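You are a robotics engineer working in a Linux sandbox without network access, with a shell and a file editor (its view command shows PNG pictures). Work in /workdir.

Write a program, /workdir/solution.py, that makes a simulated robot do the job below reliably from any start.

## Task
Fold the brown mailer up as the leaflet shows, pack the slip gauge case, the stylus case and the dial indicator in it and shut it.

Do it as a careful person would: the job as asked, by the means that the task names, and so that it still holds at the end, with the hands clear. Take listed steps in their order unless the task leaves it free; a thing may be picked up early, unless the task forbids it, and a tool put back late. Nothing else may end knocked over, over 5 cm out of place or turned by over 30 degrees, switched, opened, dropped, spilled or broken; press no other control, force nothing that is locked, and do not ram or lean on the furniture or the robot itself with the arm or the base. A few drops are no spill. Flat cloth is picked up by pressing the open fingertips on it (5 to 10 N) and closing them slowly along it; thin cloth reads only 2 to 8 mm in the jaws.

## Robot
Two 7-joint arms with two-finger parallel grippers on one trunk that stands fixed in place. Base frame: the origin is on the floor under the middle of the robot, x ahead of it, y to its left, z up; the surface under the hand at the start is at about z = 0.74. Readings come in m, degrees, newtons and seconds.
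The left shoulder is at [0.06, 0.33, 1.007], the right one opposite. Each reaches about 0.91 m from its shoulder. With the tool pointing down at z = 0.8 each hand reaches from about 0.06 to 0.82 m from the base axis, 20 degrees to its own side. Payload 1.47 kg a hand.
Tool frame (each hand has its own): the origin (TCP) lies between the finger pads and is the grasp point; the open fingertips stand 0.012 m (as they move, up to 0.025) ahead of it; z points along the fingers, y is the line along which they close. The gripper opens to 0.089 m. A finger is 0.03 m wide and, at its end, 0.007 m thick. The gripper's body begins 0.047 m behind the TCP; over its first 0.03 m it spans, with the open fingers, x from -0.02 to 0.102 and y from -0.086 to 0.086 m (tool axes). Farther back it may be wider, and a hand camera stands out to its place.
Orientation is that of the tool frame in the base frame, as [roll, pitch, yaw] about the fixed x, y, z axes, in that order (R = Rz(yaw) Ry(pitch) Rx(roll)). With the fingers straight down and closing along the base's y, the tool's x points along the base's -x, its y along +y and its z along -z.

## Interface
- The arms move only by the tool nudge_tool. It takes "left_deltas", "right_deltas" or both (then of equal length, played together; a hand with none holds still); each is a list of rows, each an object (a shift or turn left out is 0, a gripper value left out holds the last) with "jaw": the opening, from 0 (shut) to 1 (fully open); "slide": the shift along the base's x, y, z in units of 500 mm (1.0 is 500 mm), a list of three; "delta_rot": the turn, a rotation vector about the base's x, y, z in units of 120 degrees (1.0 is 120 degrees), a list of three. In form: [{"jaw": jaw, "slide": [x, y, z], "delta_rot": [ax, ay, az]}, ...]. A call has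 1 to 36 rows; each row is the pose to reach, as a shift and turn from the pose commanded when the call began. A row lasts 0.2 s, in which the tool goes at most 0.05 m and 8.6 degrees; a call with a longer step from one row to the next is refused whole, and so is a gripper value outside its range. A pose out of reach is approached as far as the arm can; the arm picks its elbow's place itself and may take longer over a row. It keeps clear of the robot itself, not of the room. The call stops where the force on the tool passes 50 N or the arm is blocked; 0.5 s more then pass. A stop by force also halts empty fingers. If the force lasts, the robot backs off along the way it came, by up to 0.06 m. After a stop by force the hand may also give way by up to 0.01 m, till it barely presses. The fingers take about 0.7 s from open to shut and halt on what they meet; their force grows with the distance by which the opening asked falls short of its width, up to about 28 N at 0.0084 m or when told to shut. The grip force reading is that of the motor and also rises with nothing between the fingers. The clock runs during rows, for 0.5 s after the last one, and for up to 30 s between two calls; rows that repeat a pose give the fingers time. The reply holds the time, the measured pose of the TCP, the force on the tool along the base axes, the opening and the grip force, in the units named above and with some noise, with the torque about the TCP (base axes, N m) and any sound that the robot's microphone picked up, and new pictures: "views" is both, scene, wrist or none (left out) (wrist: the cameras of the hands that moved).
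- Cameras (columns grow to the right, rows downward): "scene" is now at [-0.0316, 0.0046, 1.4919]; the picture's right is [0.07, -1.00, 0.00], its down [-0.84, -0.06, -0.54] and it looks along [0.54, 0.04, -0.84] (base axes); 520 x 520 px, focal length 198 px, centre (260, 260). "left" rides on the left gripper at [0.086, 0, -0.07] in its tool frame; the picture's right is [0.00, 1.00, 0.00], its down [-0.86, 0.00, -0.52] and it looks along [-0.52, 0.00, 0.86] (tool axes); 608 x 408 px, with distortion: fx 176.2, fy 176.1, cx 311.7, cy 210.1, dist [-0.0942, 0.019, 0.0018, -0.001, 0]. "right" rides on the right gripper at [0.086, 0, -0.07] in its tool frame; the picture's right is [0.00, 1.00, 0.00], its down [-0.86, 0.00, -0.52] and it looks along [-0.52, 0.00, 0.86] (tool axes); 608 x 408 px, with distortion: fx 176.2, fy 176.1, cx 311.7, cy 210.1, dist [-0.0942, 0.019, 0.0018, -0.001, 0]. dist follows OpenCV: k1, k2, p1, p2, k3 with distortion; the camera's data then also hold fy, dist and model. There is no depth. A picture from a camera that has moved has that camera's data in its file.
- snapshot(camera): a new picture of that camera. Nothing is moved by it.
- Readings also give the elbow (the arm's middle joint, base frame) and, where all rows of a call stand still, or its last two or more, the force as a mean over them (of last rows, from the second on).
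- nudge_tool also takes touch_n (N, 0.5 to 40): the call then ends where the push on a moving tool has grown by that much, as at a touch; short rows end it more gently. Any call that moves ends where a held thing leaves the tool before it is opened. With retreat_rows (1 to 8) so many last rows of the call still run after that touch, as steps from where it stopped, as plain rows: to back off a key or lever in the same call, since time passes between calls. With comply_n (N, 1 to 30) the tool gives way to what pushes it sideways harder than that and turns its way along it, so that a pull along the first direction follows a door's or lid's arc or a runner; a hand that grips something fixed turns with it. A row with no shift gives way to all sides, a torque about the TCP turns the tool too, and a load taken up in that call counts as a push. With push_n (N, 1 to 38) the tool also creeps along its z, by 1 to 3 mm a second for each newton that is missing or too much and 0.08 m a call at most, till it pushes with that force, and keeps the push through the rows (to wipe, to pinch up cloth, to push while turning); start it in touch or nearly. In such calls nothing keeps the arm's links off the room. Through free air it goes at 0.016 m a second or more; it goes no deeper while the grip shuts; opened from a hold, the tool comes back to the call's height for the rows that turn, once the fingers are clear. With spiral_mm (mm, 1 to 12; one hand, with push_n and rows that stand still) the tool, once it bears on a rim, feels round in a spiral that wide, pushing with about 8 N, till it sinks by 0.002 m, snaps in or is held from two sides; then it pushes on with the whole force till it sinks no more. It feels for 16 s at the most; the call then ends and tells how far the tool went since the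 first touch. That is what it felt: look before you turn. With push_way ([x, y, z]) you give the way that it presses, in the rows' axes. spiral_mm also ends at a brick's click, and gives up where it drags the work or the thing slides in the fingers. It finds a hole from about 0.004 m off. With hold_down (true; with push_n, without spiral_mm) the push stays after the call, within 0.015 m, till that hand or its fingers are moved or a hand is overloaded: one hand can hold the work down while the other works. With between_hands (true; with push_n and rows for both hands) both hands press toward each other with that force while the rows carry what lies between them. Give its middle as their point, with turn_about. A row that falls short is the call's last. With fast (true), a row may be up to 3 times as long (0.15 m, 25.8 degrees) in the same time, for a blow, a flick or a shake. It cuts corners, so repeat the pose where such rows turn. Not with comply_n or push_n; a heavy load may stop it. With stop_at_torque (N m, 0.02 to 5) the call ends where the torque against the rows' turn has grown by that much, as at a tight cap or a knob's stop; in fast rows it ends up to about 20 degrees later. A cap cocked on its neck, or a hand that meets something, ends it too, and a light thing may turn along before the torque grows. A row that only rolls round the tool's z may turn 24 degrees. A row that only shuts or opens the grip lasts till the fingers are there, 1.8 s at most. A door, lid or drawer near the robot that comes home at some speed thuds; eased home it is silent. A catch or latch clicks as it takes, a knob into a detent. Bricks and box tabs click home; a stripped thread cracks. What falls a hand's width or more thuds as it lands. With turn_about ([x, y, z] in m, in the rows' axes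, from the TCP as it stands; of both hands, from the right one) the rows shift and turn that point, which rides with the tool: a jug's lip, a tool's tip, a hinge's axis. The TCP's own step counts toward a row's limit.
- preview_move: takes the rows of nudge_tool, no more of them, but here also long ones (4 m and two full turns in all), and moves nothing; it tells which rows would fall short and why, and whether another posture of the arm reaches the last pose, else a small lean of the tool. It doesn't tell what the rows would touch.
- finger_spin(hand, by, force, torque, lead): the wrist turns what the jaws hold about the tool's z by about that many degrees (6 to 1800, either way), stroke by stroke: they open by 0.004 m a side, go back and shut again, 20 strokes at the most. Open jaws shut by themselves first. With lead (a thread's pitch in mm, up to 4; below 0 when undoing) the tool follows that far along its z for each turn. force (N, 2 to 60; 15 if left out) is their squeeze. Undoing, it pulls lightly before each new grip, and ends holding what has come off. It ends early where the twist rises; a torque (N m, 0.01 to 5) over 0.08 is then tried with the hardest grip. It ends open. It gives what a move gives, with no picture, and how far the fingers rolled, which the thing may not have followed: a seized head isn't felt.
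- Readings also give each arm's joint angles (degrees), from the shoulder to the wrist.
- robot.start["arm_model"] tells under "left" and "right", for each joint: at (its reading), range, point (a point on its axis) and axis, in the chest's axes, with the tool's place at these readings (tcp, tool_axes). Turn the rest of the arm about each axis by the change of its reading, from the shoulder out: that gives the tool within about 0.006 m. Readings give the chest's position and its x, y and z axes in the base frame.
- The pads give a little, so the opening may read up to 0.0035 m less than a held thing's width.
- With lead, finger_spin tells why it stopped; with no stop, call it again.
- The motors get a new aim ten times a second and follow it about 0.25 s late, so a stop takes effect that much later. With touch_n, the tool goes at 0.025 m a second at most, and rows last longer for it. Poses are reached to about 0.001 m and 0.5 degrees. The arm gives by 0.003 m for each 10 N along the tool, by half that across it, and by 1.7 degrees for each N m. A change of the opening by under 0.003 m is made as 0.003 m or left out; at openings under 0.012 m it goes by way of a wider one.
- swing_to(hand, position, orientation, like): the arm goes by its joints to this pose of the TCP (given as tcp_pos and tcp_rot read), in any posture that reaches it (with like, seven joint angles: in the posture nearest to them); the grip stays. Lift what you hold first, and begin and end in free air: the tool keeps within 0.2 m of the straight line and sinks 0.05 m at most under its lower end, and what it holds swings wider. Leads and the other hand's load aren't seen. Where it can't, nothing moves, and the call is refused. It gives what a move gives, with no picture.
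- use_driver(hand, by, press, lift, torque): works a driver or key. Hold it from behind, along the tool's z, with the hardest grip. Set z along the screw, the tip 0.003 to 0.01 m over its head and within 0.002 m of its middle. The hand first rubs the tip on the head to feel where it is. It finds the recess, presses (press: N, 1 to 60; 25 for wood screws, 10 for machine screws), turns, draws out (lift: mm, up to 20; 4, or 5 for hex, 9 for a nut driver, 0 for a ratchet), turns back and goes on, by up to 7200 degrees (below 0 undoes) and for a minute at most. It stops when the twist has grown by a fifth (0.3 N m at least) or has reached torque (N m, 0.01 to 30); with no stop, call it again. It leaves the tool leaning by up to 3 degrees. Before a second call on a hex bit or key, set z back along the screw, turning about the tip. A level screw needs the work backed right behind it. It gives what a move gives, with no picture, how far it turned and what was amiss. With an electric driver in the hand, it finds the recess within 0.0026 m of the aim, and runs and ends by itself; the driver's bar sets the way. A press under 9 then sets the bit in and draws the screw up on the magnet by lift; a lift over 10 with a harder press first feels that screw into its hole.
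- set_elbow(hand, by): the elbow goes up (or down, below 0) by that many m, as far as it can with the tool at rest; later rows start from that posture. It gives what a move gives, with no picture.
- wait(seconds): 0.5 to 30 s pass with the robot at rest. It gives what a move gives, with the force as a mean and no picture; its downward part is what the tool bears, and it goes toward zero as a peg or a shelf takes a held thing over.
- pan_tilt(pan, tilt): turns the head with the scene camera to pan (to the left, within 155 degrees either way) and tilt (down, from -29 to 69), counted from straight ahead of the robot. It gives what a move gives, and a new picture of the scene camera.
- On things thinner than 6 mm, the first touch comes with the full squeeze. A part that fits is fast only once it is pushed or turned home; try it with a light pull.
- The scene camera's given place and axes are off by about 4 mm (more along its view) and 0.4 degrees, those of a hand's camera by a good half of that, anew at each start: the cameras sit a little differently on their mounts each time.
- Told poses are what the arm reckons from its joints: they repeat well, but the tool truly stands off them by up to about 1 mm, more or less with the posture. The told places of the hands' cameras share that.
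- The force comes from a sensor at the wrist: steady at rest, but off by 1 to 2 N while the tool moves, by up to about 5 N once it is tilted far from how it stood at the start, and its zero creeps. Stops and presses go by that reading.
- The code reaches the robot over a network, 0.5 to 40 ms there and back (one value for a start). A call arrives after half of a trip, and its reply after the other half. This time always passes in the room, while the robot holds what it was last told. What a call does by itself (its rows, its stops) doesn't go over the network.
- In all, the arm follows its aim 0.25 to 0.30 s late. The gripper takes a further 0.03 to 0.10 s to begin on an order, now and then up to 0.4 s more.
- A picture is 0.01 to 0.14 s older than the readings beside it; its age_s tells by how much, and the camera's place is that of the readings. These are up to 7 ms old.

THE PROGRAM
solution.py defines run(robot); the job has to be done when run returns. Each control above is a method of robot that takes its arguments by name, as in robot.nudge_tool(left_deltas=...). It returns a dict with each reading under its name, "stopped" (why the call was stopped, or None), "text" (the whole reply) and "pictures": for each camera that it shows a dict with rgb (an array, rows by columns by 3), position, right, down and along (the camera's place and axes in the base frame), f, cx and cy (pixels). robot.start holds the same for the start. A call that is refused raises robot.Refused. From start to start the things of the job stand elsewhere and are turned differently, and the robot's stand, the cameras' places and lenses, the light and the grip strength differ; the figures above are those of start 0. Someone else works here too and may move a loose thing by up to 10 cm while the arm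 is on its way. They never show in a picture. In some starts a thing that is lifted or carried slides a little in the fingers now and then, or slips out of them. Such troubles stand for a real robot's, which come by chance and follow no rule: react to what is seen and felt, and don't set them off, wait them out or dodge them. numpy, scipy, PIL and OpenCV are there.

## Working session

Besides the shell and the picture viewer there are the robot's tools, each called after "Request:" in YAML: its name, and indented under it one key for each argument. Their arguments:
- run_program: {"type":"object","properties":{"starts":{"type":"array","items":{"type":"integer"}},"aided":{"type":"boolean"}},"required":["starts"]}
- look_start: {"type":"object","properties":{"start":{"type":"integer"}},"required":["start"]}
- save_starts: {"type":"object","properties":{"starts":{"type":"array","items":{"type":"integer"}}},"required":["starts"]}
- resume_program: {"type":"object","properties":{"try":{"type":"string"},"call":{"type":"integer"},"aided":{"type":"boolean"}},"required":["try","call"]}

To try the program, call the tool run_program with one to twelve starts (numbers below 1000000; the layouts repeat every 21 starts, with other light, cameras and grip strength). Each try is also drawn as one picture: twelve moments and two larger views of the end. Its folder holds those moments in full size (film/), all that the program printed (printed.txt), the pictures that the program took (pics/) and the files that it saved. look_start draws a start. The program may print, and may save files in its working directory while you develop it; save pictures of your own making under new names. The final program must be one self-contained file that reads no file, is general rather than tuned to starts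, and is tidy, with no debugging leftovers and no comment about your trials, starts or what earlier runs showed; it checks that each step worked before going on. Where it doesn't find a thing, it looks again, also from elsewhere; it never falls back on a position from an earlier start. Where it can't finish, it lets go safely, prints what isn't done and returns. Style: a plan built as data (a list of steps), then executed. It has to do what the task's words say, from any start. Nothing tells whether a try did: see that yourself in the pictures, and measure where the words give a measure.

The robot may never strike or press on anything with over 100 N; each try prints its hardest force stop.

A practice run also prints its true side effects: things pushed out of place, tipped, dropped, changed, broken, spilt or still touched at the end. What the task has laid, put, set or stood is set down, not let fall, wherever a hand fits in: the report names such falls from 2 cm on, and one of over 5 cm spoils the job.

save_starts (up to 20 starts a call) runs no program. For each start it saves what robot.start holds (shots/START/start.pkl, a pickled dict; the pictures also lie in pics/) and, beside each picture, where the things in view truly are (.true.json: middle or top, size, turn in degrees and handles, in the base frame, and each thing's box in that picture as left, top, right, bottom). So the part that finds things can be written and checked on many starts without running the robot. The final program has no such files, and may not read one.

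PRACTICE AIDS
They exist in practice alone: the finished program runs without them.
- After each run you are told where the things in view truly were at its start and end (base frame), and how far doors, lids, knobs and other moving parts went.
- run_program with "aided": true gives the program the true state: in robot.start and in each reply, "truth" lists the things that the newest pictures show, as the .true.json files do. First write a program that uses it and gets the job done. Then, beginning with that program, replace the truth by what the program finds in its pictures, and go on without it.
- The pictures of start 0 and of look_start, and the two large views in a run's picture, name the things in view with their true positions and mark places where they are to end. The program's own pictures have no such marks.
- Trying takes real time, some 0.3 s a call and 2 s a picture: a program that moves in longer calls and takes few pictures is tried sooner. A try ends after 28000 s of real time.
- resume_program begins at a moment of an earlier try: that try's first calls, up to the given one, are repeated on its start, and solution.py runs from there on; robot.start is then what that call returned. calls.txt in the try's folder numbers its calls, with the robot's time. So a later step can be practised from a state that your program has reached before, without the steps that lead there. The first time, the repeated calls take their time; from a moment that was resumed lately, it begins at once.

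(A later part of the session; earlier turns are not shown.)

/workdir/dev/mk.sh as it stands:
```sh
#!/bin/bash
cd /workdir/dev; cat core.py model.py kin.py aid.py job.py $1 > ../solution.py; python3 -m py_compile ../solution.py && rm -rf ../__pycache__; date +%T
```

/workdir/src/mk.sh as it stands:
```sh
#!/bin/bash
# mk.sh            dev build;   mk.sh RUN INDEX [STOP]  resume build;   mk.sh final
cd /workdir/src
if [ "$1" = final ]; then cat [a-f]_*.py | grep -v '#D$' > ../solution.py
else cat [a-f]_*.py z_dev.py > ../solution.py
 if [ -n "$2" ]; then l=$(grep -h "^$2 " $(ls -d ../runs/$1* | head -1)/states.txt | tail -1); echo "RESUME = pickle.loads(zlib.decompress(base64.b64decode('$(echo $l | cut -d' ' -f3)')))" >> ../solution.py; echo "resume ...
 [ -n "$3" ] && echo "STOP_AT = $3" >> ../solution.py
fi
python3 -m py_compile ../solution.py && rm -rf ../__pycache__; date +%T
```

```bash
cd /workdir/src; awk '$3>"t455" && $3<"t463" || $3>"t581" && $3<"t591"' ../runs/054*/trace.txt | cut -c1-130; ./mk.sh
```

```text
277 nudge t456.9 B493,-10,741;-90 L455,279,953 F0,0,0 R466,-311,836 F-0,-0,0 | 463,-311,749;0 664,-477,748;-55 555,467,748;147
279 nudge t457.9 B493,-10,741;-90 L455,279,953 F0,0,-0 R470,-312,783 F0,-0,-0 | 505,-287,749;4 664,-477,748;-55 555,467,748;147
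280 nudge t459.3 B493,-10,741;-90 L455,279,953 F0,-0,0 R469,-312,767 F0,-0,-0 | 534,-268,749;6 664,-477,748;-55 555,467,748;147
281 nudge t460.8 B493,-10,741;-90 L455,279,953 F0,-0,-0 R470,-311,767 F-0,0,3 | 534,-268,749;6 664,-477,748;-55 555,467,748;147
282 nudge t462.9 B493,-10,741;-90 L455,279,953 F0,0,-0 R469,-312,826 F0,-0,0 | 534,-268,749;6 664,-477,748;-55 555,467,748;147
356 nudge t581.2 B494,-10,741;-90 L556,105,905 F0,0,0 R555,-129,905 F0,-1,0 | 498,-70,752;-180 501,-33,751;0 507,23,751;90
357 nudge t582.8 B497,-6,742;-89 L547,106,911 F1,2,0 R546,-128,910 F0,-3,-0 | 501,-66,752;-179 505,-28,752;1 510,28,752;91
358 nudge t589.7 B497,-10,742;-87 L534,96,911 F0,2,-1 R532,-118,910 F0,-3,0 | 504,-69,752;-176 506,-32,752;4 509,25,752;93
16:23:32
```

Request:
run_program:
  starts: [26,55,30,35,36,40,42,43,25,48,52,59]
  aided: true

```text
start 26: the program ran to its end; ended at 611 s after 352 calls; force stops 1, the hardest at 50 N; side effects: none; picture: runs/055_start26/film.png
truly, at the start (base frame, m): brown mailer middle [0.533, 0.061, 0.741], turned -72.0 degrees; slip gauge case middle [0.455, -0.161, 0.749], turned -162.0 degrees; brown mailer inside top [0.537, 0.062, 0.743], turned -72.0 degrees; stylus case middle [0.38, -0.051, 0.748], turned -154.0 degrees; dial indicator middle [0.654, 0.423, 0.748], turned 61.0 degrees; brown mailer right front ear middle [0.483, -0.084, 0.741], turned to -0.0 degrees (shut 90.0, open 0.0); brown mailer left inner wall middle [0.47, 0.253, 0.741], turned to 0.0 degrees (shut 90.0, open 0.0); brown mailer left wall top middle [0.481, 0.22, 0.741], turned to 0.0 degrees (shut 90.0, open 0.0); brown mailer left front ear middle [0.407, 0.149, 0.741], turned to -0.0 degrees (shut 90.0, open 0.0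); brown mailer front wall middle [0.444, 0.032, 0.741], turned to 0.0 degrees (shut 90.0, open 0.0); brown mailer left outer wall middle [0.492, 0.186, 0.741], turned to 0.0 degrees (shut 90.0, open 0.0); brown mailer right outer wall middle [0.574, -0.063, 0.741], turned to 0.0 degrees (shut 90.0, open 0.0); brown mailer right wall top middle [0.585, -0.097, 0.741], turned to 0.0 degrees (shut 90.0, open 0.0); brown mailer right inner wall middle [0.596, -0.131, 0.741], turned to 0.0 degrees (shut 90.0, open 0.0); brown mailer left back ear middle [0.583, 0.206, 0.741], turned to 0.0 degrees (shut 90.0, open 0.0); brown mailer right back ear middle [0.659, -0.026, 0.741], turned to 0.0 degrees (shut 90.0, open 0.0)
truly, at the end (base frame, m): brown mailer left wall top middle [0.498, 0.086, 0.806], turned to 90.6 degrees (shut 90.0, open 0.0); brown mailer right wall top middle [0.498, -0.105, 0.806], turned to 90.8 degrees (shut 90.0, open 0.0); brown mailer left lid wing middle [0.498, 0.078, 0.78], turned to 89.1 degrees (shut 90.0, open 0.0); brown mailer left outer wall middle [0.498, 0.089, 0.774], turned to 89.6 degrees (shut 90.0, open 0.0); brown mailer left inner wall middle [0.498, 0.082, 0.774], turned to 88.8 degrees (shut 90.0, open 0.0); brown mailer lid middle [0.498, -0.009, 0.804], turned to 91.0 degrees (shut 90.0, open 0.0); brown mailer right outer wall middle [0.498, -0.108, 0.774], turned to 89.6 degrees (shut 90.0, open 0.0); brown mailer right lid wing middle [0.499, -0.097, 0.78], turned to 88.7 degrees (shut 90.0, open 0.0); brown mailer right inner wall middle [0.498, -0.101, 0.774], turned to 88.9 degrees (shut 90.0, open 0.0); brown mailer front wall middle [0.436, -0.01, 0.774], turned to 89.2 degrees (shut 90.0, open 0.0); brown mailer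 tuck flap middle [0.439, -0.01, 0.773], turned to 88.6 degrees (shut 90.0, open 0.0); brown mailer back wall middle [0.559, -0.009, 0.774], turned to 91.2 degrees (shut 90.0, open 0.0)
truly, parts that move: brown mailer right front ear turns from 90 (shut) to 0 (open) degrees: -0 at the start, -1.7 to 172 on the way, 89.6 at the end; brown mailer left inner wall turns from 90 (shut) to 0 (open) degrees: 0 at the start, 0 to 109.5 on the way, 88.8 at the end; brown mailer left wall top turns from 90 (shut) to 0 (open) degrees: 0 at the start, -0.7 to 98.2 on the way, 90.6 at the end; brown mailer left front ear turns from 90 (shut) to 0 (open) degrees: -0 at the start, -1.7 to 172 on the way, 89.5 at the end; brown mailer front wall turns from 90 (shut) to 0 (open) degrees: 0 at the start, 0 to 135.5 on the way, 89.2 at the end; brown mailer left outer wall turns from 90 (shut) to 0 (open) degrees: 0 at the start, 0 to 90.4 on the way, 89.6 at the end; brown mailer right outer wall turns from 90 (shut) to 0 (open) degrees: 0 at the start, -0.1 to 90.4 on the way, 89.6 at the end; brown mailer right wall top turns from 90 (shut) to 0 (open) degrees: 0 at the start, 0 to 98.3 on the way, 90.8 at the end
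Could not fold the front wall up: stopped in row 3 (right hand): the force on the tool passed its limit at 50 N (the readings are from after the stop); the commanded pose is now the measured one.
Could not pack the slip gauge case: the slip gauge case slipped out of the fingers.
The mailer is folded, packed and shut.

start 55: the program ran to its end; ended at 622 s after 360 calls; force stops 0; side effects: none; picture: runs/055_start55/film.png
truly, at the start (base frame, m): brown mailer middle [0.443, -0.08, 0.741], turned -112.0 degrees; slip gauge case middle [0.448, -0.427, 0.749], turned 70.0 degrees; brown mailer inside top [0.447, -0.081, 0.743], turned -112.0 degrees; stylus case middle [0.651, -0.335, 0.748], turned 172.0 degrees; dial indicator middle [0.432, 0.229, 0.748], turned -171.0 degrees; brown mailer right inner wall middle [0.367, -0.267, 0.741], turned to 0.0 degrees (shut 90.0, open 0.0); brown mailer left front ear middle [0.404, 0.069, 0.741], turned to -0.0 degrees (shut 90.0, open 0.0); brown mailer right wall top middle [0.38, -0.234, 0.741], turned to 0.0 degrees (shut 90.0, open 0.0); brown mailer right back ear middle [0.483, -0.228, 0.741], turned to 0.0 degrees (shut 90.0, open 0.0); brown mailer right outer wall middle [0.394, -0.201, 0.741], turned to 0.0 degrees (shut 90.0, open 0.0); brown mailer left outer wall middle [0.493, 0.042, 0.741], turned to 0.0 degrees (shut 90.0, open 0.0); brown mailer front wall middle [0.357, -0.044, 0.741], turned to 0.0 degrees (shut 90.0, open 0.0); brown mailer left wall top middle [0.506, 0.075, 0.741], turned to 0.0 degrees (shut 90.0, open 0.0); brown mailer right lid wing middle [0.575, -0.253, 0.741], turned to 0.0 degrees (shut 90.0, open 0.0); brown mailer left inner wall middle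 [0.52, 0.107, 0.741], turned to 0.0 degrees (shut 90.0, open 0.0); brown mailer right front ear middle [0.311, -0.158, 0.741], turned to -0.0 degrees (shut 90.0, open 0.0)
truly, at the end (base frame, m): brown mailer left wall top middle [0.479, 0.037, 0.806], turned to 91.5 degrees (shut 90.0, open 0.0); brown mailer right wall top middle [0.478, -0.153, 0.806], turned to 91.8 degrees (shut 90.0, open 0.0); brown mailer left lid wing middle [0.479, 0.03, 0.78], turned to 89.0 degrees (shut 90.0, open 0.0); brown mailer left outer wall middle [0.479, 0.041, 0.774], turned to 89.6 degrees (shut 90.0, open 0.0); brown mailer left inner wall middle [0.479, 0.034, 0.774], turned to 87.9 degrees (shut 90.0, open 0.0); brown mailer lid middle [0.478, -0.058, 0.804], turned to 91.0 degrees (shut 90.0, open 0.0); brown mailer right outer wall middle [0.478, -0.156, 0.774], turned to 89.6 degrees (shut 90.0, open 0.0); brown mailer right lid wing middle [0.478, -0.145, 0.78], turned to 89.0 degrees (shut 90.0, open 0.0); brown mailer right inner wall middle [0.478, -0.149, 0.774], turned to 87.7 degrees (shut 90.0, open 0.0); brown mailer front wall middle [0.416, -0.057, 0.774], turned to 89.2 degrees (shut 90.0, open 0.0); brown mailer tuck flap middle [0.419, -0.057, 0.773], turned to 88.6 degrees (shut 90.0, open 0.0); brown mailer back wall middle [0.539, -0.058, 0.774], turned to 91.2 degrees (shut 90.0, open 0.0); leaflet middle [0.756, 0.319, 0.873], turned -100.0 degrees
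truly, parts that move: brown mailer right inner wall turns from 90 (shut) to 0 (open) degrees: 0 at the start, 0 to 108.3 on the way, 87.7 at the end; brown mailer left front ear turns from 90 (shut) to 0 (open) degrees: -0 at the start, -1.3 to 172 on the way, 89.5 at the end; brown mailer right wall top turns from 90 (shut) to 0 (open) degrees: 0 at the start, 0 to 98.9 on the way, 91.8 at the end; brown mailer right back ear turns from 90 (shut) to 0 (open) degrees: 0 at the start, -6.5 to 172 on the way, 89.6 at the end; brown mailer right outer wall turns from 90 (shut) to 0 (open) degrees: 0 at the start, -0.1 to 90.4 on the way, 89.6 at the end; brown mailer left outer wall turns from 90 (shut) to 0 (open) degrees: 0 at the start, -0.1 to 90.4 on the way, 89.6 at the end; brown mailer front wall turns from 90 (shut) to 0 (open) degrees: 0 at the start, 0 to 135 on the way, 89.2 at the end; brown mailer left wall top turns from 90 (shut) to 0 (open) degrees: 0 at the start, -0.8 to 99 on the way, 91.5 at the end
Could not fold the front wall up: the front wall does not stay up.
The mailer is folded, packed and shut.

start 30: the program ran to its end; ended at 625 s after 375 calls; force stops 0; side effects: none; picture: runs/055_start30/film.png
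truly, at the start (base frame, m): brown mailer middle [0.468, -0.032, 0.741], turned -106.0 degrees; slip gauge case middle [0.486, -0.341, 0.749], turned -47.0 degrees; brown mailer inside top [0.472, -0.033, 0.743], turned -106.0 degrees; stylus case middle [0.707, -0.271, 0.748], turned -86.0 degrees; dial indicator middle [0.556, 0.395, 0.748], turned 161.0 degrees; brown mailer right inner wall middle [0.412, -0.226, 0.741], turned to 0.0 degrees (shut 90.0, open 0.0); brown mailer right wall top middle [0.422, -0.192, 0.741], turned to 0.0 degrees (shut 90.0, open 0.0); brown mailer right back ear middle [0.523, -0.175, 0.741], turned to 0.0 degrees (shut 90.0, open 0.0); brown mailer right outer wall middle [0.432, -0.158, 0.741], turned to 0.0 degrees (shut 90.0, open 0.0); brown mailer left front ear middle [0.413, 0.112, 0.741], turned to -0.0 degrees (shut 90.0, open 0.0); brown mailer right lid wing middle [0.617, -0.191, 0.741], turned to 0.0 degrees (shut 90.0, open 0.0); brown mailer front wall middle [0.378, -0.006, 0.741], turned to 0.0 degrees (shut 90.0, open 0.0); brown mailer left outer wall middle [0.505, 0.094, 0.741], turned to 0.0 degrees (shut 90.0, open 0.0); brown mailer left wall top middle [0.515, 0.128, 0.741], turned to 0.0 degrees (shut 90.0, open 0.0); brown mailer right front ear middle [0.345, -0.124, 0.741], turned to -0.0 degrees (shut 90.0, open 0.0); brown mailer left inner wall middle [0.525, 0.162, 0.741], turned to 0.0 degrees (shut 90.0, open 0.0)
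truly, at the end (base frame, m): brown mailer left wall top middle [0.497, 0.084, 0.806], turned to 92.2 degrees (shut 90.0, open 0.0); brown mailer right wall top middle [0.495, -0.106, 0.806], turned to 92.0 degrees (shut 90.0, open 0.0); brown mailer left lid wing middle [0.497, 0.077, 0.78], turned to 89.1 degrees (shut 90.0, open 0.0); brown mailer left outer wall middle [0.497, 0.088, 0.774], turned to 89.6 degrees (shut 90.0, open 0.0); brown mailer left inner wall middle [0.497, 0.081, 0.774], turned to 87.1 degrees (shut 90.0, open 0.0); brown mailer lid middle [0.496, -0.011, 0.804], turned to 91.0 degrees (shut 90.0, open 0.0); brown mailer right outer wall middle [0.495, -0.109, 0.774], turned to 89.6 degrees (shut 90.0, open 0.0); brown mailer right lid wing middle [0.495, -0.098, 0.78], turned to 88.7 degrees (shut 90.0, open 0.0); brown mailer right inner wall middle [0.495, -0.102, 0.774], turned to 87.8 degrees (shut 90.0, open 0.0); brown mailer front wall middle [0.434, -0.01, 0.774], turned to 89.2 degrees (shut 90.0, open 0.0); brown mailer tuck flap middle [0.437, -0.01, 0.773], turned to 88.6 degrees (shut 90.0, open 0.0); brown mailer back wall middle [0.557, -0.012, 0.774], turned to 91.2 degrees (shut 90.0, open 0.0)
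truly, parts that move: brown mailer right inner wall turns from 90 (shut) to 0 (open) degrees: 0 at the start, -0.1 to 102.3 on the way, 87.8 at the end; brown mailer right wall top turns from 90 (shut) to 0 (open) degrees: 0 at the start, 0 to 99 on the way, 92 at the end; brown mailer right back ear turns from 90 (shut) to 0 (open) degrees: 0 at the start, -6 to 172 on the way, 89.5 at the end; brown mailer right outer wall turns from 90 (shut) to 0 (open) degrees: 0 at the start, 0 to 90.5 on the way, 89.6 at the end; brown mailer left front ear turns from 90 (shut) to 0 (open) degrees: -0 at the start, -1.2 to 172 on the way, 89.5 at the end; brown mailer right lid wing turns from 90 (shut) to 0 (open) degrees: 0 at the start, -4.3 to 90.9 on the way, 88.7 at the end; brown mailer front wall turns from 90 (shut) to 0 (open) degrees: 0 at the start, 0 to 134.8 on the way, 89.2 at the end; brown mailer left outer wall turns from 90 (shut) to 0 (open) degrees: 0 at the start, -0.1 to 90.4 on the way, 89.6 at the end
Could not fold the front wall up: the front wall does not stay up.
Could not pack the stylus case: the stylus case slipped out of the fingers.
The mailer is folded, packed and shut.

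start 35: the program ran to its end; ended at 48 s after 54 calls; force stops 0; side effects: none; picture: runs/055_start35/film.png
truly, at the start (base frame, m): brown mailer middle [0.484, 0.007, 0.741], turned -98.0 degrees; slip gauge case middle [0.777, -0.346, 0.749], turned -138.0 degrees; brown mailer inside top [0.488, 0.007, 0.743], turned -98.0 degrees; stylus case middle [0.447, -0.288, 0.748], turned -54.0 degrees; dial indicator middle [0.523, 0.336, 0.748], turned -25.0 degrees; brown mailer left front ear middle [0.41, 0.141, 0.741], turned to -0.0 degrees (shut 90.0, open 0.0); brown mailer left outer wall middle [0.503, 0.137, 0.741], turned to 0.0 degrees (shut 90.0, open 0.0); brown mailer left wall top middle [0.508, 0.172, 0.741], turned to 0.0 degrees (shut 90.0, open 0.0); brown mailer left inner wall middle [0.513, 0.207, 0.741], turned to 0.0 degrees (shut 90.0, open 0.0); brown mailer front wall middle [0.391, 0.02, 0.741], turned to 0.0 degrees (shut 90.0, open 0.0); brown mailer left back ear middle [0.593, 0.115, 0.741], turned to 0.0 degrees (shut 90.0, open 0.0); brown mailer back wall middle [0.577, -0.006, 0.741], turned to -0.0 degrees (shut 90.0, open 0.0); brown mailer right inner wall middle [0.455, -0.193, 0.741], turned to 0.0 degrees (shut 90.0, open 0.0); brown mailer right wall top middle [0.46, -0.158, 0.741], turned to 0.0 degrees (shut 90.0, open 0.0); brown mailer right outer wall middle [0.465, -0.123, 0.741], turned to 0.0 degrees (shut 90.0, open 0.0); brown mailer right front ear middle [0.375, -0.101, 0.741], turned to -0.0 degrees (shut 90.0, open 0.0)
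truly, at the end (base frame, m): brown mailer middle [0.484, 0.007, 0.741], turned -98.0 degrees; slip gauge case middle [0.698, -0.442, 0.749], turned -81.0 degrees; brown mailer inside top [0.488, 0.007, 0.743], turned -98.0 degrees; stylus case middle [0.447, -0.288, 0.748], turned -54.0 degrees; dial indicator middle [0.523, 0.336, 0.748], turned -25.0 degrees; brown mailer left inner wall middle [0.513, 0.207, 0.741], turned to 0.0 degrees (shut 90.0, open 0.0); brown mailer left front ear middle [0.41, 0.141, 0.741], turned to -0.0 degrees (shut 90.0, open 0.0); brown mailer left wall top middle [0.508, 0.172, 0.741], turned to 0.0 degrees (shut 90.0, open 0.0); brown mailer left outer wall middle [0.503, 0.137, 0.741], turned to 0.0 degrees (shut 90.0, open 0.0)
truly, parts that move: brown mailer left front ear turns from 90 (shut) to 0 (open) degrees: -0 at the start, -0 to -0 on the way, -0 at the end; brown mailer left outer wall turns from 90 (shut) to 0 (open) degrees: 0 at the start, 0 to 0 on the way, 0 at the end; brown mailer left wall top turns from 90 (shut) to 0 (open) degrees: 0 at the start, 0 to 0 on the way, 0 at the end; brown mailer left inner wall turns from 90 (shut) to 0 (open) degrees: 0 at the start, 0 to 0 on the way, 0 at the end; brown mailer front wall turns from 90 (shut) to 0 (open) degrees: 0 at the start, 0 to 0 on the way, 0 at the end; brown mailer left back ear turns from 90 (shut) to 0 (open) degrees: 0 at the start, 0 to 0 on the way, 0 at the end; brown mailer back wall turns from 90 (shut) to 0 (open) degrees: -0 at the start, -0 to -0 on the way, -0 at the end; brown mailer right inner wall turns from 90 (shut) to 0 (open) degrees: 0 at the start, 0 to 0 on the way, 0 at the end
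Could not make room and slide the blank to the work place: the slip gauge case slipped out of the fingers.
Could not make room and slide the blank to the work place: the right hand does not come up.
Could not make room and slide the blank to the work place: the right hand does not come up.
Could not make room and slide the blank to the work place: the right hand does not come up.
Could not make room and slide the blank to the work place: the right hand does not come up.
Could not make room and slide the blank to the work place: the right hand does not come up.
Not done: make room and slide the blank to the work place; calibrate the hand cameras; fold the front wall up; fold the back wall up; fold the right ears in; fold the left ears in; set the walls square; roll the right wall over its ears; click the right tabs home; take hold of the right wall; let go of the left ears; roll the left wall over its ears; click the left tabs home; let go of the right wall; bring the elbows up; pack the slip gauge case; pack the stylus case; pack the dial indicator; take hold of the wings; fold the wings in; take hold of the tuck flap; fold the tuck flap; shut the lid.

start 36: the program ran to its end; ended at 618 s after 350 calls; force stops 0; side effects: none; picture: runs/055_start36/film.png
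truly, at the start (base frame, m): brown mailer middle [0.513, -0.21, 0.741], turned -37.0 degrees; slip gauge case middle [0.39, -0.479, 0.749], turned 18.0 degrees; brown mailer inside top [0.516, -0.207, 0.743], turned -37.0 degrees; stylus case middle [0.513, -0.457, 0.748], turned -119.0 degrees; dial indicator middle [0.588, 0.229, 0.748], turned 53.0 degrees; brown mailer left inner wall middle [0.353, -0.087, 0.741], turned to 0.0 degrees (shut 90.0, open 0.0); brown mailer left wall top middle [0.381, -0.108, 0.741], turned to 0.0 degrees (shut 90.0, open 0.0); brown mailer left back ear middle [0.472, -0.062, 0.741], turned to 0.0 degrees (shut 90.0, open 0.0); brown mailer left outer wall middle [0.409, -0.13, 0.741], turned to 0.0 degrees (shut 90.0, open 0.0); brown mailer left lid wing middle [0.539, 0.007, 0.741], turned to 0.0 degrees (shut 90.0, open 0.0); brown mailer left front ear middle [0.36, -0.209, 0.741], turned to -0.0 degrees (shut 90.0, open 0.0); brown mailer right front ear middle [0.554, -0.358, 0.741], turned to -0.0 degrees (shut 90.0, open 0.0); brown mailer back wall middle [0.571, -0.135, 0.741], turned to -0.0 degrees (shut 90.0, open 0.0); brown mailer front wall middle [0.456, -0.284, 0.741], turned to 0.0 degrees (shut 90.0, open 0.0); brown mailer lid middle [0.627, -0.062, 0.741], turned to -0.0 degrees (shut 90.0, open 0.0); brown mailer tuck flap middle [0.681, 0.009, 0.741], turned to -0.0 degrees (shut 90.0, open 0.0)
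truly, at the end (base frame, m): brown mailer left wall top middle [0.488, 0.087, 0.806], turned to 91.5 degrees (shut 90.0, open 0.0); brown mailer right wall top middle [0.488, -0.104, 0.806], turned to 91.8 degrees (shut 90.0, open 0.0); brown mailer left lid wing middle [0.489, 0.079, 0.78], turned to 89.1 degrees (shut 90.0, open 0.0); brown mailer left outer wall middle [0.488, 0.09, 0.774], turned to 89.6 degrees (shut 90.0, open 0.0); brown mailer left inner wall middle [0.488, 0.083, 0.774], turned to 87.9 degrees (shut 90.0, open 0.0); brown mailer lid middle [0.488, -0.008, 0.804], turned to 91.0 degrees (shut 90.0, open 0.0); brown mailer right outer wall middle [0.488, -0.107, 0.774], turned to 89.6 degrees (shut 90.0, open 0.0); brown mailer right lid wing middle [0.488, -0.096, 0.78], turned to 89.1 degrees (shut 90.0, open 0.0); brown mailer right inner wall middle [0.488, -0.1, 0.774], turned to 87.6 degrees (shut 90.0, open 0.0); brown mailer front wall middle [0.426, -0.008, 0.774], turned to 89.2 degrees (shut 90.0, open 0.0); brown mailer back wall middle [0.549, -0.008, 0.774], turned to 91.2 degrees (shut 90.0, open 0.0)
truly, parts that move: brown mailer left inner wall turns from 90 (shut) to 0 (open) degrees: 0 at the start, 0 to 103.9 on the way, 87.9 at the end; brown mailer left wall top turns from 90 (shut) to 0 (open) degrees: 0 at the start, -0.7 to 98.3 on the way, 91.5 at the end; brown mailer left back ear turns from 90 (shut) to 0 (open) degrees: 0 at the start, -6.1 to 172 on the way, 89.5 at the end; brown mailer left outer wall turns from 90 (shut) to 0 (open) degrees: 0 at the start, -0.3 to 90.4 on the way, 89.6 at the end; brown mailer left lid wing turns from 90 (shut) to 0 (open) degrees: 0 at the start, -4.8 to 90.6 on the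 way, 89.1 at the end; brown mailer left front ear turns from 90 (shut) to 0 (open) degrees: -0 at the start, -2.7 to 172 on the way, 89.5 at the end; brown mailer right front ear turns from 90 (shut) to 0 (open) degrees: -0 at the start, -2.7 to 172 on the way, 89.5 at the end; brown mailer back wall turns from 90 (shut) to 0 (open) degrees: -0 at the start, -0 to 91.3 on the way, 91.2 at the end
Could not fold the front wall up: the front wall does not stay up.
The mailer is folded, packed and shut.

start 40: the program ran to its end; ended at 606 s after 346 calls; force stops 0; side effects: none; picture: runs/055_start40/film.png
truly, at the start (base frame, m): brown mailer middle [0.468, 0.047, 0.741], turned -113.0 degrees; slip gauge case middle [0.515, -0.344, 0.749], turned -144.0 degrees; brown mailer inside top [0.472, 0.045, 0.743], turned -113.0 degrees; stylus case middle [0.626, -0.239, 0.748], turned -114.0 degrees; dial indicator middle [0.599, 0.403, 0.748], turned 37.0 degrees; brown mailer right back ear middle [0.505, -0.102, 0.741], turned to 0.0 degrees (shut 90.0, open 0.0); brown mailer right lid wing middle [0.597, -0.129, 0.741], turned to 0.0 degrees (shut 90.0, open 0.0); brown mailer right inner wall middle [0.389, -0.139, 0.741], turned to 0.0 degrees (shut 90.0, open 0.0); brown mailer right wall top middle [0.402, -0.107, 0.741], turned to 0.0 degrees (shut 90.0, open 0.0); brown mailer right outer wall middle [0.417, -0.074, 0.741], turned to 0.0 degrees (shut 90.0, open 0.0); brown mailer lid middle [0.64, -0.027, 0.741], turned to -0.0 degrees (shut 90.0, open 0.0); brown mailer left front ear middle [0.431, 0.196, 0.741], turned to -0.0 degrees (shut 90.0, open 0.0); brown mailer back wall middle [0.555, 0.01, 0.741], turned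 to -0.0 degrees (shut 90.0, open 0.0); brown mailer left outer wall middle [0.52, 0.167, 0.741], turned to 0.0 degrees (shut 90.0, open 0.0); brown mailer tuck flap middle [0.721, -0.062, 0.741], turned to -0.0 degrees (shut 90.0, open 0.0); brown mailer left wall top middle [0.534, 0.2, 0.741], turned to 0.0 degrees (shut 90.0, open 0.0)
truly, at the end (base frame, m): brown mailer left wall top middle [0.497, 0.086, 0.806], turned to 91.4 degrees (shut 90.0, open 0.0); brown mailer right wall top middle [0.499, -0.104, 0.806], turned to 92.4 degrees (shut 90.0, open 0.0); brown mailer left lid wing middle [0.497, 0.078, 0.78], turned to 89.1 degrees (shut 90.0, open 0.0); brown mailer left outer wall middle [0.497, 0.089, 0.774], turned to 89.6 degrees (shut 90.0, open 0.0); brown mailer left inner wall middle [0.497, 0.082, 0.774], turned to 87.9 degrees (shut 90.0, open 0.0); brown mailer lid middle [0.498, -0.009, 0.804], turned to 91.0 degrees (shut 90.0, open 0.0); brown mailer right outer wall middle [0.499, -0.108, 0.774], turned to 89.6 degrees (shut 90.0, open 0.0); brown mailer right lid wing middle [0.499, -0.097, 0.78], turned to 88.5 degrees (shut 90.0, open 0.0); brown mailer right inner wall middle [0.498, -0.101, 0.774], turned to 87.5 degrees (shut 90.0, open 0.0); brown mailer front wall middle [0.436, -0.01, 0.774], turned to 89.2 degrees (shut 90.0, open 0.0); brown mailer back wall middle [0.559, -0.009, 0.774], turned to 91.2 degrees (shut 90.0, open 0.0)
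truly, parts that move: brown mailer right back ear turns from 90 (shut) to 0 (open) degrees: 0 at the start, -6.3 to 172 on the way, 89.5 at the end; brown mailer right lid wing turns from 90 (shut) to 0 (open) degrees: 0 at the start, -4.8 to 91.1 on the way, 88.5 at the end; brown mailer right inner wall turns from 90 (shut) to 0 (open) degrees: 0 at the start, -0.1 to 109.6 on the way, 87.5 at the end; brown mailer right wall top turns from 90 (shut) to 0 (open) degrees: 0 at the start, 0 to 98.7 on the way, 92.4 at the end; brown mailer right outer wall turns from 90 (shut) to 0 (open) degrees: 0 at the start, 0 to 90.5 on the way, 89.6 at the end; brown mailer lid turns from 90 (shut) to 0 (open) degrees: -0 at the start, -2.4 to 91 on the way, 91 at the end; brown mailer left front ear turns from 90 (shut) to 0 (open) degrees: -0 at the start, -0.3 to 172 on the way, 89.5 at the end; brown mailer back wall turns from 90 (shut) to 0 (open) degrees: -0 at the start, -0.1 to 91.2 on the way, 91.2 at the end
Could not fold the front wall up: the front wall does not stay up.
The mailer is folded, packed and shut.

start 42: the program ran to its end; ended at 578 s after 333 calls; force stops 0; side effects: none; picture: runs/055_start42/film.png
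truly, at the start (base frame, m): brown mailer middle [0.456, -0.012, 0.741], turned -80.0 degrees; slip gauge case middle [0.395, -0.264, 0.749], turned -12.0 degrees; brown mailer inside top [0.46, -0.012, 0.743], turned -80.0 degrees; stylus case middle [0.587, -0.245, 0.748], turned 27.0 degrees; dial indicator middle [0.487, 0.352, 0.748], turned 144.0 degrees; brown mailer left inner wall middle [0.42, 0.187, 0.741], turned to 0.0 degrees (shut 90.0, open 0.0); brown mailer left wall top middle [0.426, 0.152, 0.741], turned to 0.0 degrees (shut 90.0, open 0.0); brown mailer left back ear middle [0.525, 0.125, 0.741], turned to 0.0 degrees (shut 90.0, open 0.0); brown mailer left outer wall middle [0.432, 0.117, 0.741], turned to 0.0 degrees (shut 90.0, open 0.0); brown mailer right front ear middle [0.386, -0.149, 0.741], turned to -0.0 degrees (shut 90.0, open 0.0); brown mailer right wall top middle [0.485, -0.176, 0.741], turned to 0.0 degrees (shut 90.0, open 0.0); brown mailer right inner wall middle [0.492, -0.211, 0.741], turned to 0.0 degrees (shut 90.0, open 0.0); brown mailer right outer wall middle [0.479, -0.141, 0.741], turned to 0.0 degrees (shut 90.0, open 0.0); brown mailer left lid wing middle [0.62, 0.131, 0.741], turned to 0.0 degrees (shut 90.0, open 0.0); brown mailer left front ear middle [0.343, 0.092, 0.741], turned to -0.0 degrees (shut 90.0, open 0.0); brown mailer right back ear middle [0.569, -0.116, 0.741], turned to 0.0 degrees (shut 90.0, open 0.0)
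truly, at the end (base frame, m): brown mailer left wall top middle [0.496, 0.086, 0.806], turned to 92.8 degrees (shut 90.0, open 0.0); brown mailer right wall top middle [0.496, -0.105, 0.806], turned to 90.6 degrees (shut 90.0, open 0.0); brown mailer left lid wing middle [0.497, 0.078, 0.78], turned to 89.1 degrees (shut 90.0, open 0.0); brown mailer left outer wall middle [0.496, 0.089, 0.774], turned to 89.6 degrees (shut 90.0, open 0.0); brown mailer left inner wall middle [0.496, 0.082, 0.774], turned to 86.6 degrees (shut 90.0, open 0.0); brown mailer lid middle [0.497, -0.009, 0.804], turned to 91.0 degrees (shut 90.0, open 0.0); brown mailer right outer wall middle [0.496, -0.108, 0.774], turned to 89.6 degrees (shut 90.0, open 0.0); brown mailer right lid wing middle [0.497, -0.097, 0.78], turned to 88.9 degrees (shut 90.0, open 0.0); brown mailer right inner wall middle [0.496, -0.101, 0.774], turned to 88.9 degrees (shut 90.0, open 0.0); brown mailer front wall middle [0.434, -0.009, 0.774], turned to 89.2 degrees (shut 90.0, open 0.0); brown mailer tuck flap middle [0.437, -0.009, 0.773], turned to 88.6 degrees (shut 90.0, open 0.0); brown mailer back wall middle [0.557, -0.009, 0.774], turned to 91.2 degrees (shut 90.0, open 0.0)
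truly, parts that move: brown mailer left inner wall turns from 90 (shut) to 0 (open) degrees: 0 at the start, 0 to 103.4 on the way, 86.6 at the end; brown mailer left wall top turns from 90 (shut) to 0 (open) degrees: 0 at the start, -0.7 to 98.8 on the way, 92.8 at the end; brown mailer left back ear turns from 90 (shut) to 0 (open) degrees: 0 at the start, -6.4 to 172 on the way, 89.6 at the end; brown mailer left outer wall turns from 90 (shut) to 0 (open) degrees: 0 at the start, -0.4 to 90.4 on the way, 89.6 at the end; brown mailer right front ear turns from 90 (shut) to 0 (open) degrees: -0 at the start, -2.3 to 172 on the way, 89.8 at the end; brown mailer right wall top turns from 90 (shut) to 0 (open) degrees: 0 at the start, -0.1 to 98.6 on the way, 90.6 at the end; brown mailer right inner wall turns from 90 (shut) to 0 (open) degrees: 0 at the start, -0.2 to 109.7 on the way, 88.9 at the end; brown mailer right outer wall turns from 90 (shut) to 0 (open) degrees: 0 at the start, 0 to 90.5 on the way, 89.6 at the end
Could not fold the front wall up: the front wall does not stay up.
The mailer is folded, packed and shut.

start 43: the program ran to its end; ended at 595 s after 347 calls; force stops 0; side effects: none; picture: runs/055_start43/film.png
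truly, at the start (base frame, m): brown mailer middle [0.583, -0.014, 0.741], turned -20.0 degrees; slip gauge case middle [0.483, -0.229, 0.749], turned 106.0 degrees; brown mailer inside top [0.585, -0.01, 0.743], turned -20.0 degrees; stylus case middle [0.623, -0.306, 0.748], turned 90.0 degrees; dial indicator middle [0.478, 0.34, 0.748], turned -24.0 degrees; brown mailer left back ear middle [0.5, 0.115, 0.741], turned to 0.0 degrees (shut 90.0, open 0.0); brown mailer left lid wing middle [0.543, 0.2, 0.741], turned to 0.0 degrees (shut 90.0, open 0.0); brown mailer left inner wall middle [0.393, 0.055, 0.741], turned to 0.0 degrees (shut 90.0, open 0.0); brown mailer left wall top middle [0.427, 0.043, 0.741], turned to 0.0 degrees (shut 90.0, open 0.0); brown mailer left front ear middle [0.437, -0.059, 0.741], turned to -0.0 degrees (shut 90.0, open 0.0); brown mailer left outer wall middle [0.46, 0.031, 0.741], turned to 0.0 degrees (shut 90.0, open 0.0); brown mailer front wall middle [0.552, -0.102, 0.741], turned to 0.0 degrees (shut 90.0, open 0.0); brown mailer back wall middle [0.616, 0.075, 0.741], turned to -0.0 degrees (shut 90.0, open 0.0); brown mailer lid middle [0.647, 0.162, 0.741], turned to -0.0 degrees (shut 90.0, open 0.0); brown mailer right front ear middle [0.667, -0.142, 0.741], turned to -0.0 degrees (shut 90.0, open 0.0); brown mailer tuck flap middle [0.677, 0.245, 0.741], turned to -0.0 degrees (shut 90.0, open 0.0)
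truly, at the end (base frame, m): brown mailer left wall top middle [0.499, 0.085, 0.806], turned to 91.3 degrees (shut 90.0, open 0.0); brown mailer right wall top middle [0.5, -0.106, 0.806], turned to 90.9 degrees (shut 90.0, open 0.0); brown mailer left lid wing middle [0.499, 0.077, 0.78], turned to 89.1 degrees (shut 90.0, open 0.0); brown mailer left outer wall middle [0.499, 0.088, 0.774], turned to 89.6 degrees (shut 90.0, open 0.0); brown mailer left inner wall middle [0.499, 0.081, 0.774], turned to 88.1 degrees (shut 90.0, open 0.0); brown mailer lid middle [0.5, -0.01, 0.804], turned to 91.0 degrees (shut 90.0, open 0.0); brown mailer right outer wall middle [0.5, -0.109, 0.774], turned to 89.6 degrees (shut 90.0, open 0.0); brown mailer right lid wing middle [0.5, -0.098, 0.78], turned to 88.1 degrees (shut 90.0, open 0.0); brown mailer right inner wall middle [0.5, -0.102, 0.774], turned to 89.4 degrees (shut 90.0, open 0.0); brown mailer front wall middle [0.437, -0.011, 0.774], turned to 89.2 degrees (shut 90.0, open 0.0); brown mailer back wall middle [0.56, -0.01, 0.774], turned to 91.2 degrees (shut 90.0, open 0.0)
truly, parts that move: brown mailer left back ear turns from 90 (shut) to 0 (open) degrees: 0 at the start, -6.4 to 172 on the way, 89.5 at the end; brown mailer left lid wing turns from 90 (shut) to 0 (open) degrees: 0 at the start, -4.8 to 90.8 on the way, 89.1 at the end; brown mailer left inner wall turns from 90 (shut) to 0 (open) degrees: 0 at the start, 0 to 108.8 on the way, 88.1 at the end; brown mailer left wall top turns from 90 (shut) to 0 (open) degrees: 0 at the start, -0.7 to 98.6 on the way, 91.3 at the end; brown mailer left front ear turns from 90 (shut) to 0 (open) degrees: -0 at the start, -0 to 172 on the way, 89.5 at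 the end; brown mailer left outer wall turns from 90 (shut) to 0 (open) degrees: 0 at the start, 0 to 90.4 on the way, 89.6 at the end; brown mailer front wall turns from 90 (shut) to 0 (open) degrees: 0 at the start, 0 to 132.4 on the way, 89.2 at the end; brown mailer back wall turns from 90 (shut) to 0 (open) degrees: -0 at the start, -0 to 91.2 on the way, 91.2 at the end
Could not bring the elbows up: it found no way there; nothing moved.
Could not pack the stylus case: the stylus case slipped out of the fingers.
The mailer is folded, packed and shut.

start 25: the program ran to its end; ended at 659 s after 387 calls; force stops 1, the hardest at 50 N; side effects: none; picture: runs/055_start25/film.png
truly, at the start (base frame, m): brown mailer middle [0.517, 0.112, 0.741], turned 45.0 degrees; slip gauge case middle [0.506, -0.218, 0.749], turned 51.0 degrees; brown mailer inside top [0.514, 0.115, 0.743], turned 45.0 degrees; stylus case middle [0.638, -0.209, 0.748], turned 12.0 degrees; dial indicator middle [0.465, 0.409, 0.748], turned 56.0 degrees; brown mailer left front ear middle [0.497, -0.04, 0.741], turned to -0.0 degrees (shut 90.0, open 0.0); brown mailer left inner wall middle [0.375, -0.032, 0.741], turned to 0.0 degrees (shut 90.0, open 0.0); brown mailer left wall top middle [0.4, -0.007, 0.741], turned to 0.0 degrees (shut 90.0, open 0.0); brown mailer left outer wall middle [0.425, 0.019, 0.741], turned to 0.0 degrees (shut 90.0, open 0.0); brown mailer lid middle [0.384, 0.243, 0.741], turned to -0.0 degrees (shut 90.0, open 0.0); brown mailer back wall middle [0.45, 0.178, 0.741], turned to -0.0 degrees (shut 90.0, open 0.0); brown mailer tuck flap middle [0.321, 0.305, 0.741], turned to -0.0 degrees (shut 90.0, open 0.0); brown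 mailer right lid wing middle [0.461, 0.323, 0.741], turned to 0.0 degrees (shut 90.0, open 0.0); brown mailer front wall middle [0.584, 0.047, 0.741], turned to 0.0 degrees (shut 90.0, open 0.0); brown mailer left lid wing middle [0.305, 0.164, 0.741], turned to 0.0 degrees (shut 90.0, open 0.0); brown mailer left back ear middle [0.365, 0.09, 0.741], turned to 0.0 degrees (shut 90.0, open 0.0)
truly, at the end (base frame, m): brown mailer left wall top middle [0.493, 0.084, 0.806], turned to 92.0 degrees (shut 90.0, open 0.0); brown mailer right wall top middle [0.494, -0.107, 0.806], turned to 93.1 degrees (shut 90.0, open 0.0); brown mailer left lid wing middle [0.493, 0.076, 0.78], turned to 89.1 degrees (shut 90.0, open 0.0); brown mailer left outer wall middle [0.493, 0.087, 0.774], turned to 89.6 degrees (shut 90.0, open 0.0); brown mailer left inner wall middle [0.493, 0.08, 0.774], turned to 87.4 degrees (shut 90.0, open 0.0); brown mailer lid middle [0.493, -0.012, 0.804], turned to 91.0 degrees (shut 90.0, open 0.0); brown mailer right outer wall middle [0.494, -0.11, 0.774], turned to 89.6 degrees (shut 90.0, open 0.0); brown mailer right lid wing middle [0.494, -0.099, 0.78], turned to 88.0 degrees (shut 90.0, open 0.0); brown mailer right inner wall middle [0.494, -0.103, 0.774], turned to 87.2 degrees (shut 90.0, open 0.0); brown mailer front wall middle [0.431, -0.012, 0.774], turned to 89.2 degrees (shut 90.0, open 0.0); brown mailer tuck flap middle [0.434, -0.012, 0.773], turned to 88.6 degrees (shut 90.0, open 0.0); brown mailer back wall middle [0.554, -0.011, 0.774], turned to 91.2 degrees (shut 90.0, open 0.0)
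truly, parts that move: brown mailer left front ear turns from 90 (shut) to 0 (open) degrees: -0 at the start, -0.4 to 172 on the way, 89.5 at the end; brown mailer left inner wall turns from 90 (shut) to 0 (open) degrees: 0 at the start, 0 to 109.6 on the way, 87.4 at the end; brown mailer left wall top turns from 90 (shut) to 0 (open) degrees: 0 at the start, -0.8 to 98.9 on the way, 92 at the end; brown mailer left outer wall turns from 90 (shut) to 0 (open) degrees: 0 at the start, -0.2 to 90.4 on the way, 89.6 at the end; brown mailer lid turns from 90 (shut) to 0 (open) degrees: -0 at the start, -3.1 to 91 on the way, 91 at the end; brown mailer back wall turns from 90 (shut) to 0 (open) degrees: -0 at the start, -0.4 to 91.2 on the way, 91.2 at the end; brown mailer tuck flap turns from 90 (shut) to 0 (open) degrees: -0 at the start, -0.2 to 121.1 on the way, 88.6 at the end; brown mailer right lid wing turns from 90 (shut) to 0 (open) degrees: 0 at the start, -4.5 to 90.8 on the way, 88 at the end
Could not fold the front wall up: stopped in row 3 (right hand): the force on the tool passed its limit at 50 N (the readings are from after the stop); the commanded pose is now the measured one.
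Could not pack the dial indicator: the dial indicator slipped out of the fingers.
The mailer is folded, packed and shut.

start 48: the program ran to its end; ended at 625 s after 360 calls; force stops 0; side effects: none; picture: runs/055_start48/film.png
truly, at the start (base frame, m): brown mailer middle [0.475, -0.026, 0.741], turned -41.0 degrees; slip gauge case middle [0.553, -0.343, 0.749], turned 88.0 degrees; brown mailer inside top [0.478, -0.023, 0.743], turned -41.0 degrees; stylus case middle [0.404, -0.259, 0.748], turned 49.0 degrees; dial indicator middle [0.562, 0.285, 0.748], turned 18.0 degrees; brown mailer left back ear middle [0.443, 0.125, 0.741], turned to 0.0 degrees (shut 90.0, open 0.0); brown mailer right front ear middle [0.507, -0.176, 0.741], turned to -0.0 degrees (shut 90.0, open 0.0); brown mailer left lid wing middle [0.513, 0.189, 0.741], turned to 0.0 degrees (shut 90.0, open 0.0); brown mailer left outer wall middle [0.376, 0.06, 0.741], turned to 0.0 degrees (shut 90.0, open 0.0); brown mailer left wall top middle [0.349, 0.084, 0.741], turned to 0.0 degrees (shut 90.0, open 0.0); brown mailer left inner wall middle [0.322, 0.107, 0.741], turned to 0.0 degrees (shut 90.0, open 0.0); brown mailer back wall middle [0.537, 0.046, 0.741], turned to -0.0 degrees (shut 90.0, open 0.0); brown mailer lid middle [0.597, 0.115, 0.741], turned to -0.0 degrees (shut 90.0, open 0.0); brown mailer right inner wall middle [0.628, -0.158, 0.741], turned to 0.0 degrees (shut 90.0, open 0.0); brown mailer right wall top middle [0.601, -0.135, 0.741], turned to 0.0 degrees (shut 90.0, open 0.0); brown mailer right outer wall middle [0.574, -0.111, 0.741], turned to 0.0 degrees (shut 90.0, open 0.0)
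truly, at the end (base frame, m): brown mailer left wall top middle [0.501, 0.086, 0.806], turned to 91.6 degrees (shut 90.0, open 0.0); brown mailer right wall top middle [0.5, -0.105, 0.806], turned to 92.8 degrees (shut 90.0, open 0.0); brown mailer left lid wing middle [0.501, 0.078, 0.78], turned to 89.1 degrees (shut 90.0, open 0.0); brown mailer left outer wall middle [0.501, 0.089, 0.774], turned to 89.6 degrees (shut 90.0, open 0.0); brown mailer left inner wall middle [0.501, 0.082, 0.774], turned to 87.8 degrees (shut 90.0, open 0.0); brown mailer lid middle [0.5, -0.01, 0.804], turned to 91.0 degrees (shut 90.0, open 0.0); brown mailer right outer wall middle [0.5, -0.108, 0.774], turned to 89.6 degrees (shut 90.0, open 0.0); brown mailer right lid wing middle [0.5, -0.097, 0.78], turned to 88.4 degrees (shut 90.0, open 0.0); brown mailer right inner wall middle [0.5, -0.101, 0.774], turned to 87.2 degrees (shut 90.0, open 0.0); brown mailer front wall middle [0.438, -0.009, 0.774], turned to 89.2 degrees (shut 90.0, open 0.0); brown mailer tuck flap middle [0.441, -0.009, 0.773], turned to 88.6 degrees (shut 90.0, open 0.0); brown mailer back wall middle [0.561, -0.01, 0.774], turned to 91.2 degrees (shut 90.0, open 0.0)
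truly, parts that move: brown mailer left back ear turns from 90 (shut) to 0 (open) degrees: 0 at the start, -6.2 to 172 on the way, 89.6 at the end; brown mailer right front ear turns from 90 (shut) to 0 (open) degrees: -0 at the start, -1.3 to 172 on the way, 89.5 at the end; brown mailer left lid wing turns from 90 (shut) to 0 (open) degrees: 0 at the start, -5.5 to 90.9 on the way, 89.1 at the end; brown mailer left outer wall turns from 90 (shut) to 0 (open) degrees: 0 at the start, -0.1 to 90.4 on the way, 89.6 at the end; brown mailer left wall top turns from 90 (shut) to 0 (open) degrees: 0 at the start, -0.7 to 99.1 on the way, 91.6 at the end; brown mailer left inner wall turns from 90 (shut) to 0 (open) degrees: 0 at the start, 0 to 109.8 on the way, 87.8 at the end; brown mailer back wall turns from 90 (shut) to 0 (open) degrees: -0 at the start, -0 to 91.2 on the way, 91.2 at the end; brown mailer lid turns from 90 (shut) to 0 (open) degrees: -0 at the start, -3.1 to 91 on the way, 91 at the end
Could not make room and slide the blank to the work place: the dial indicator slipped out of the fingers.
Could not fold the front wall up: the front wall does not stay up.
The mailer is folded, packed and shut.

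start 52: the program ran to its end; ended at 596 s after 339 calls; force stops 0; side effects: none; picture: runs/055_start52/film.png
truly, at the start (base frame, m): brown mailer middle [0.538, 0.05, 0.741], turned -105.0 degrees; slip gauge case middle [0.395, -0.307, 0.749], turned 161.0 degrees; brown mailer inside top [0.542, 0.049, 0.743], turned -105.0 degrees; stylus case middle [0.561, -0.338, 0.748], turned 43.0 degrees; dial indicator middle [0.404, 0.35, 0.748], turned 21.0 degrees; brown mailer left front ear middle [0.48, 0.193, 0.741], turned to -0.0 degrees (shut 90.0, open 0.0); brown mailer front wall middle [0.447, 0.075, 0.741], turned to 0.0 degrees (shut 90.0, open 0.0); brown mailer left outer wall middle [0.572, 0.177, 0.741], turned to 0.0 degrees (shut 90.0, open 0.0); brown mailer left wall top middle [0.581, 0.211, 0.741], turned to 0.0 degrees (shut 90.0, open 0.0); brown mailer left inner wall middle [0.59, 0.246, 0.741], turned to 0.0 degrees (shut 90.0, open 0.0); brown mailer right front ear middle [0.416, -0.044, 0.741], turned to -0.0 degrees (shut 90.0, open 0.0); brown mailer right inner wall middle [0.485, -0.145, 0.741], turned to 0.0 degrees (shut 90.0, open 0.0); brown mailer left back ear middle [0.659, 0.145, 0.741], turned to 0.0 degrees (shut 90.0, open 0.0); brown mailer back wall middle [0.629, 0.026, 0.741], turned to -0.0 degrees (shut 90.0, open 0.0); brown mailer right wall top middle [0.494, -0.111, 0.741], turned to 0.0 degrees (shut 90.0, open 0.0); brown mailer right outer wall middle [0.504, -0.076, 0.741], turned to 0.0 degrees (shut 90.0, open 0.0)
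truly, at the end (base frame, m): brown mailer left wall top middle [0.504, 0.086, 0.806], turned to 92.1 degrees (shut 90.0, open 0.0); brown mailer right wall top middle [0.502, -0.105, 0.806], turned to 92.2 degrees (shut 90.0, open 0.0); brown mailer left lid wing middle [0.505, 0.078, 0.78], turned to 89.1 degrees (shut 90.0, open 0.0); brown mailer left outer wall middle [0.505, 0.089, 0.774], turned to 89.6 degrees (shut 90.0, open 0.0); brown mailer left inner wall middle [0.504, 0.082, 0.774], turned to 87.3 degrees (shut 90.0, open 0.0); brown mailer lid middle [0.503, -0.009, 0.804], turned to 91.0 degrees (shut 90.0, open 0.0); brown mailer right outer wall middle [0.502, -0.108, 0.774], turned to 89.6 degrees (shut 90.0, open 0.0); brown mailer right lid wing middle [0.502, -0.097, 0.78], turned to 88.9 degrees (shut 90.0, open 0.0); brown mailer right inner wall middle [0.502, -0.101, 0.774], turned to 87.4 degrees (shut 90.0, open 0.0); brown mailer front wall middle [0.441, -0.009, 0.774], turned to 89.2 degrees (shut 90.0, open 0.0); brown mailer tuck flap middle [0.444, -0.009, 0.773], turned to 88.6 degrees (shut 90.0, open 0.0); brown mailer back wall middle [0.564, -0.01, 0.774], turned to 91.2 degrees (shut 90.0, open 0.0)
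truly, parts that move: brown mailer left front ear turns from 90 (shut) to 0 (open) degrees: -0 at the start, -0.9 to 172 on the way, 89.5 at the end; brown mailer front wall turns from 90 (shut) to 0 (open) degrees: 0 at the start, 0 to 134.7 on the way, 89.2 at the end; brown mailer left outer wall turns from 90 (shut) to 0 (open) degrees: 0 at the start, -0.1 to 90.4 on the way, 89.6 at the end; brown mailer left wall top turns from 90 (shut) to 0 (open) degrees: 0 at the start, -0.7 to 98.7 on the way, 92.1 at the end; brown mailer left inner wall turns from 90 (shut) to 0 (open) degrees: 0 at the start, 0 to 110 on the way, 87.3 at the end; brown mailer right front ear turns from 90 (shut) to 0 (open) degrees: -0 at the start, -0.9 to 172 on the way, 89.6 at the end; brown mailer right inner wall turns from 90 (shut) to 0 (open) degrees: 0 at the start, -0.1 to 109.3 on the way, 87.4 at the end; brown mailer left back ear turns from 90 (shut) to 0 (open) degrees: 0 at the start, -6.2 to 172 on the way, 89.6 at the end
Could not fold the front wall up: the front wall does not stay up.
The mailer is folded, packed and shut.

start 59: the program ran to its end; ended at 571 s after 333 calls; force stops 1, the hardest at 50 N; side effects: none; picture: runs/055_start59/film.png
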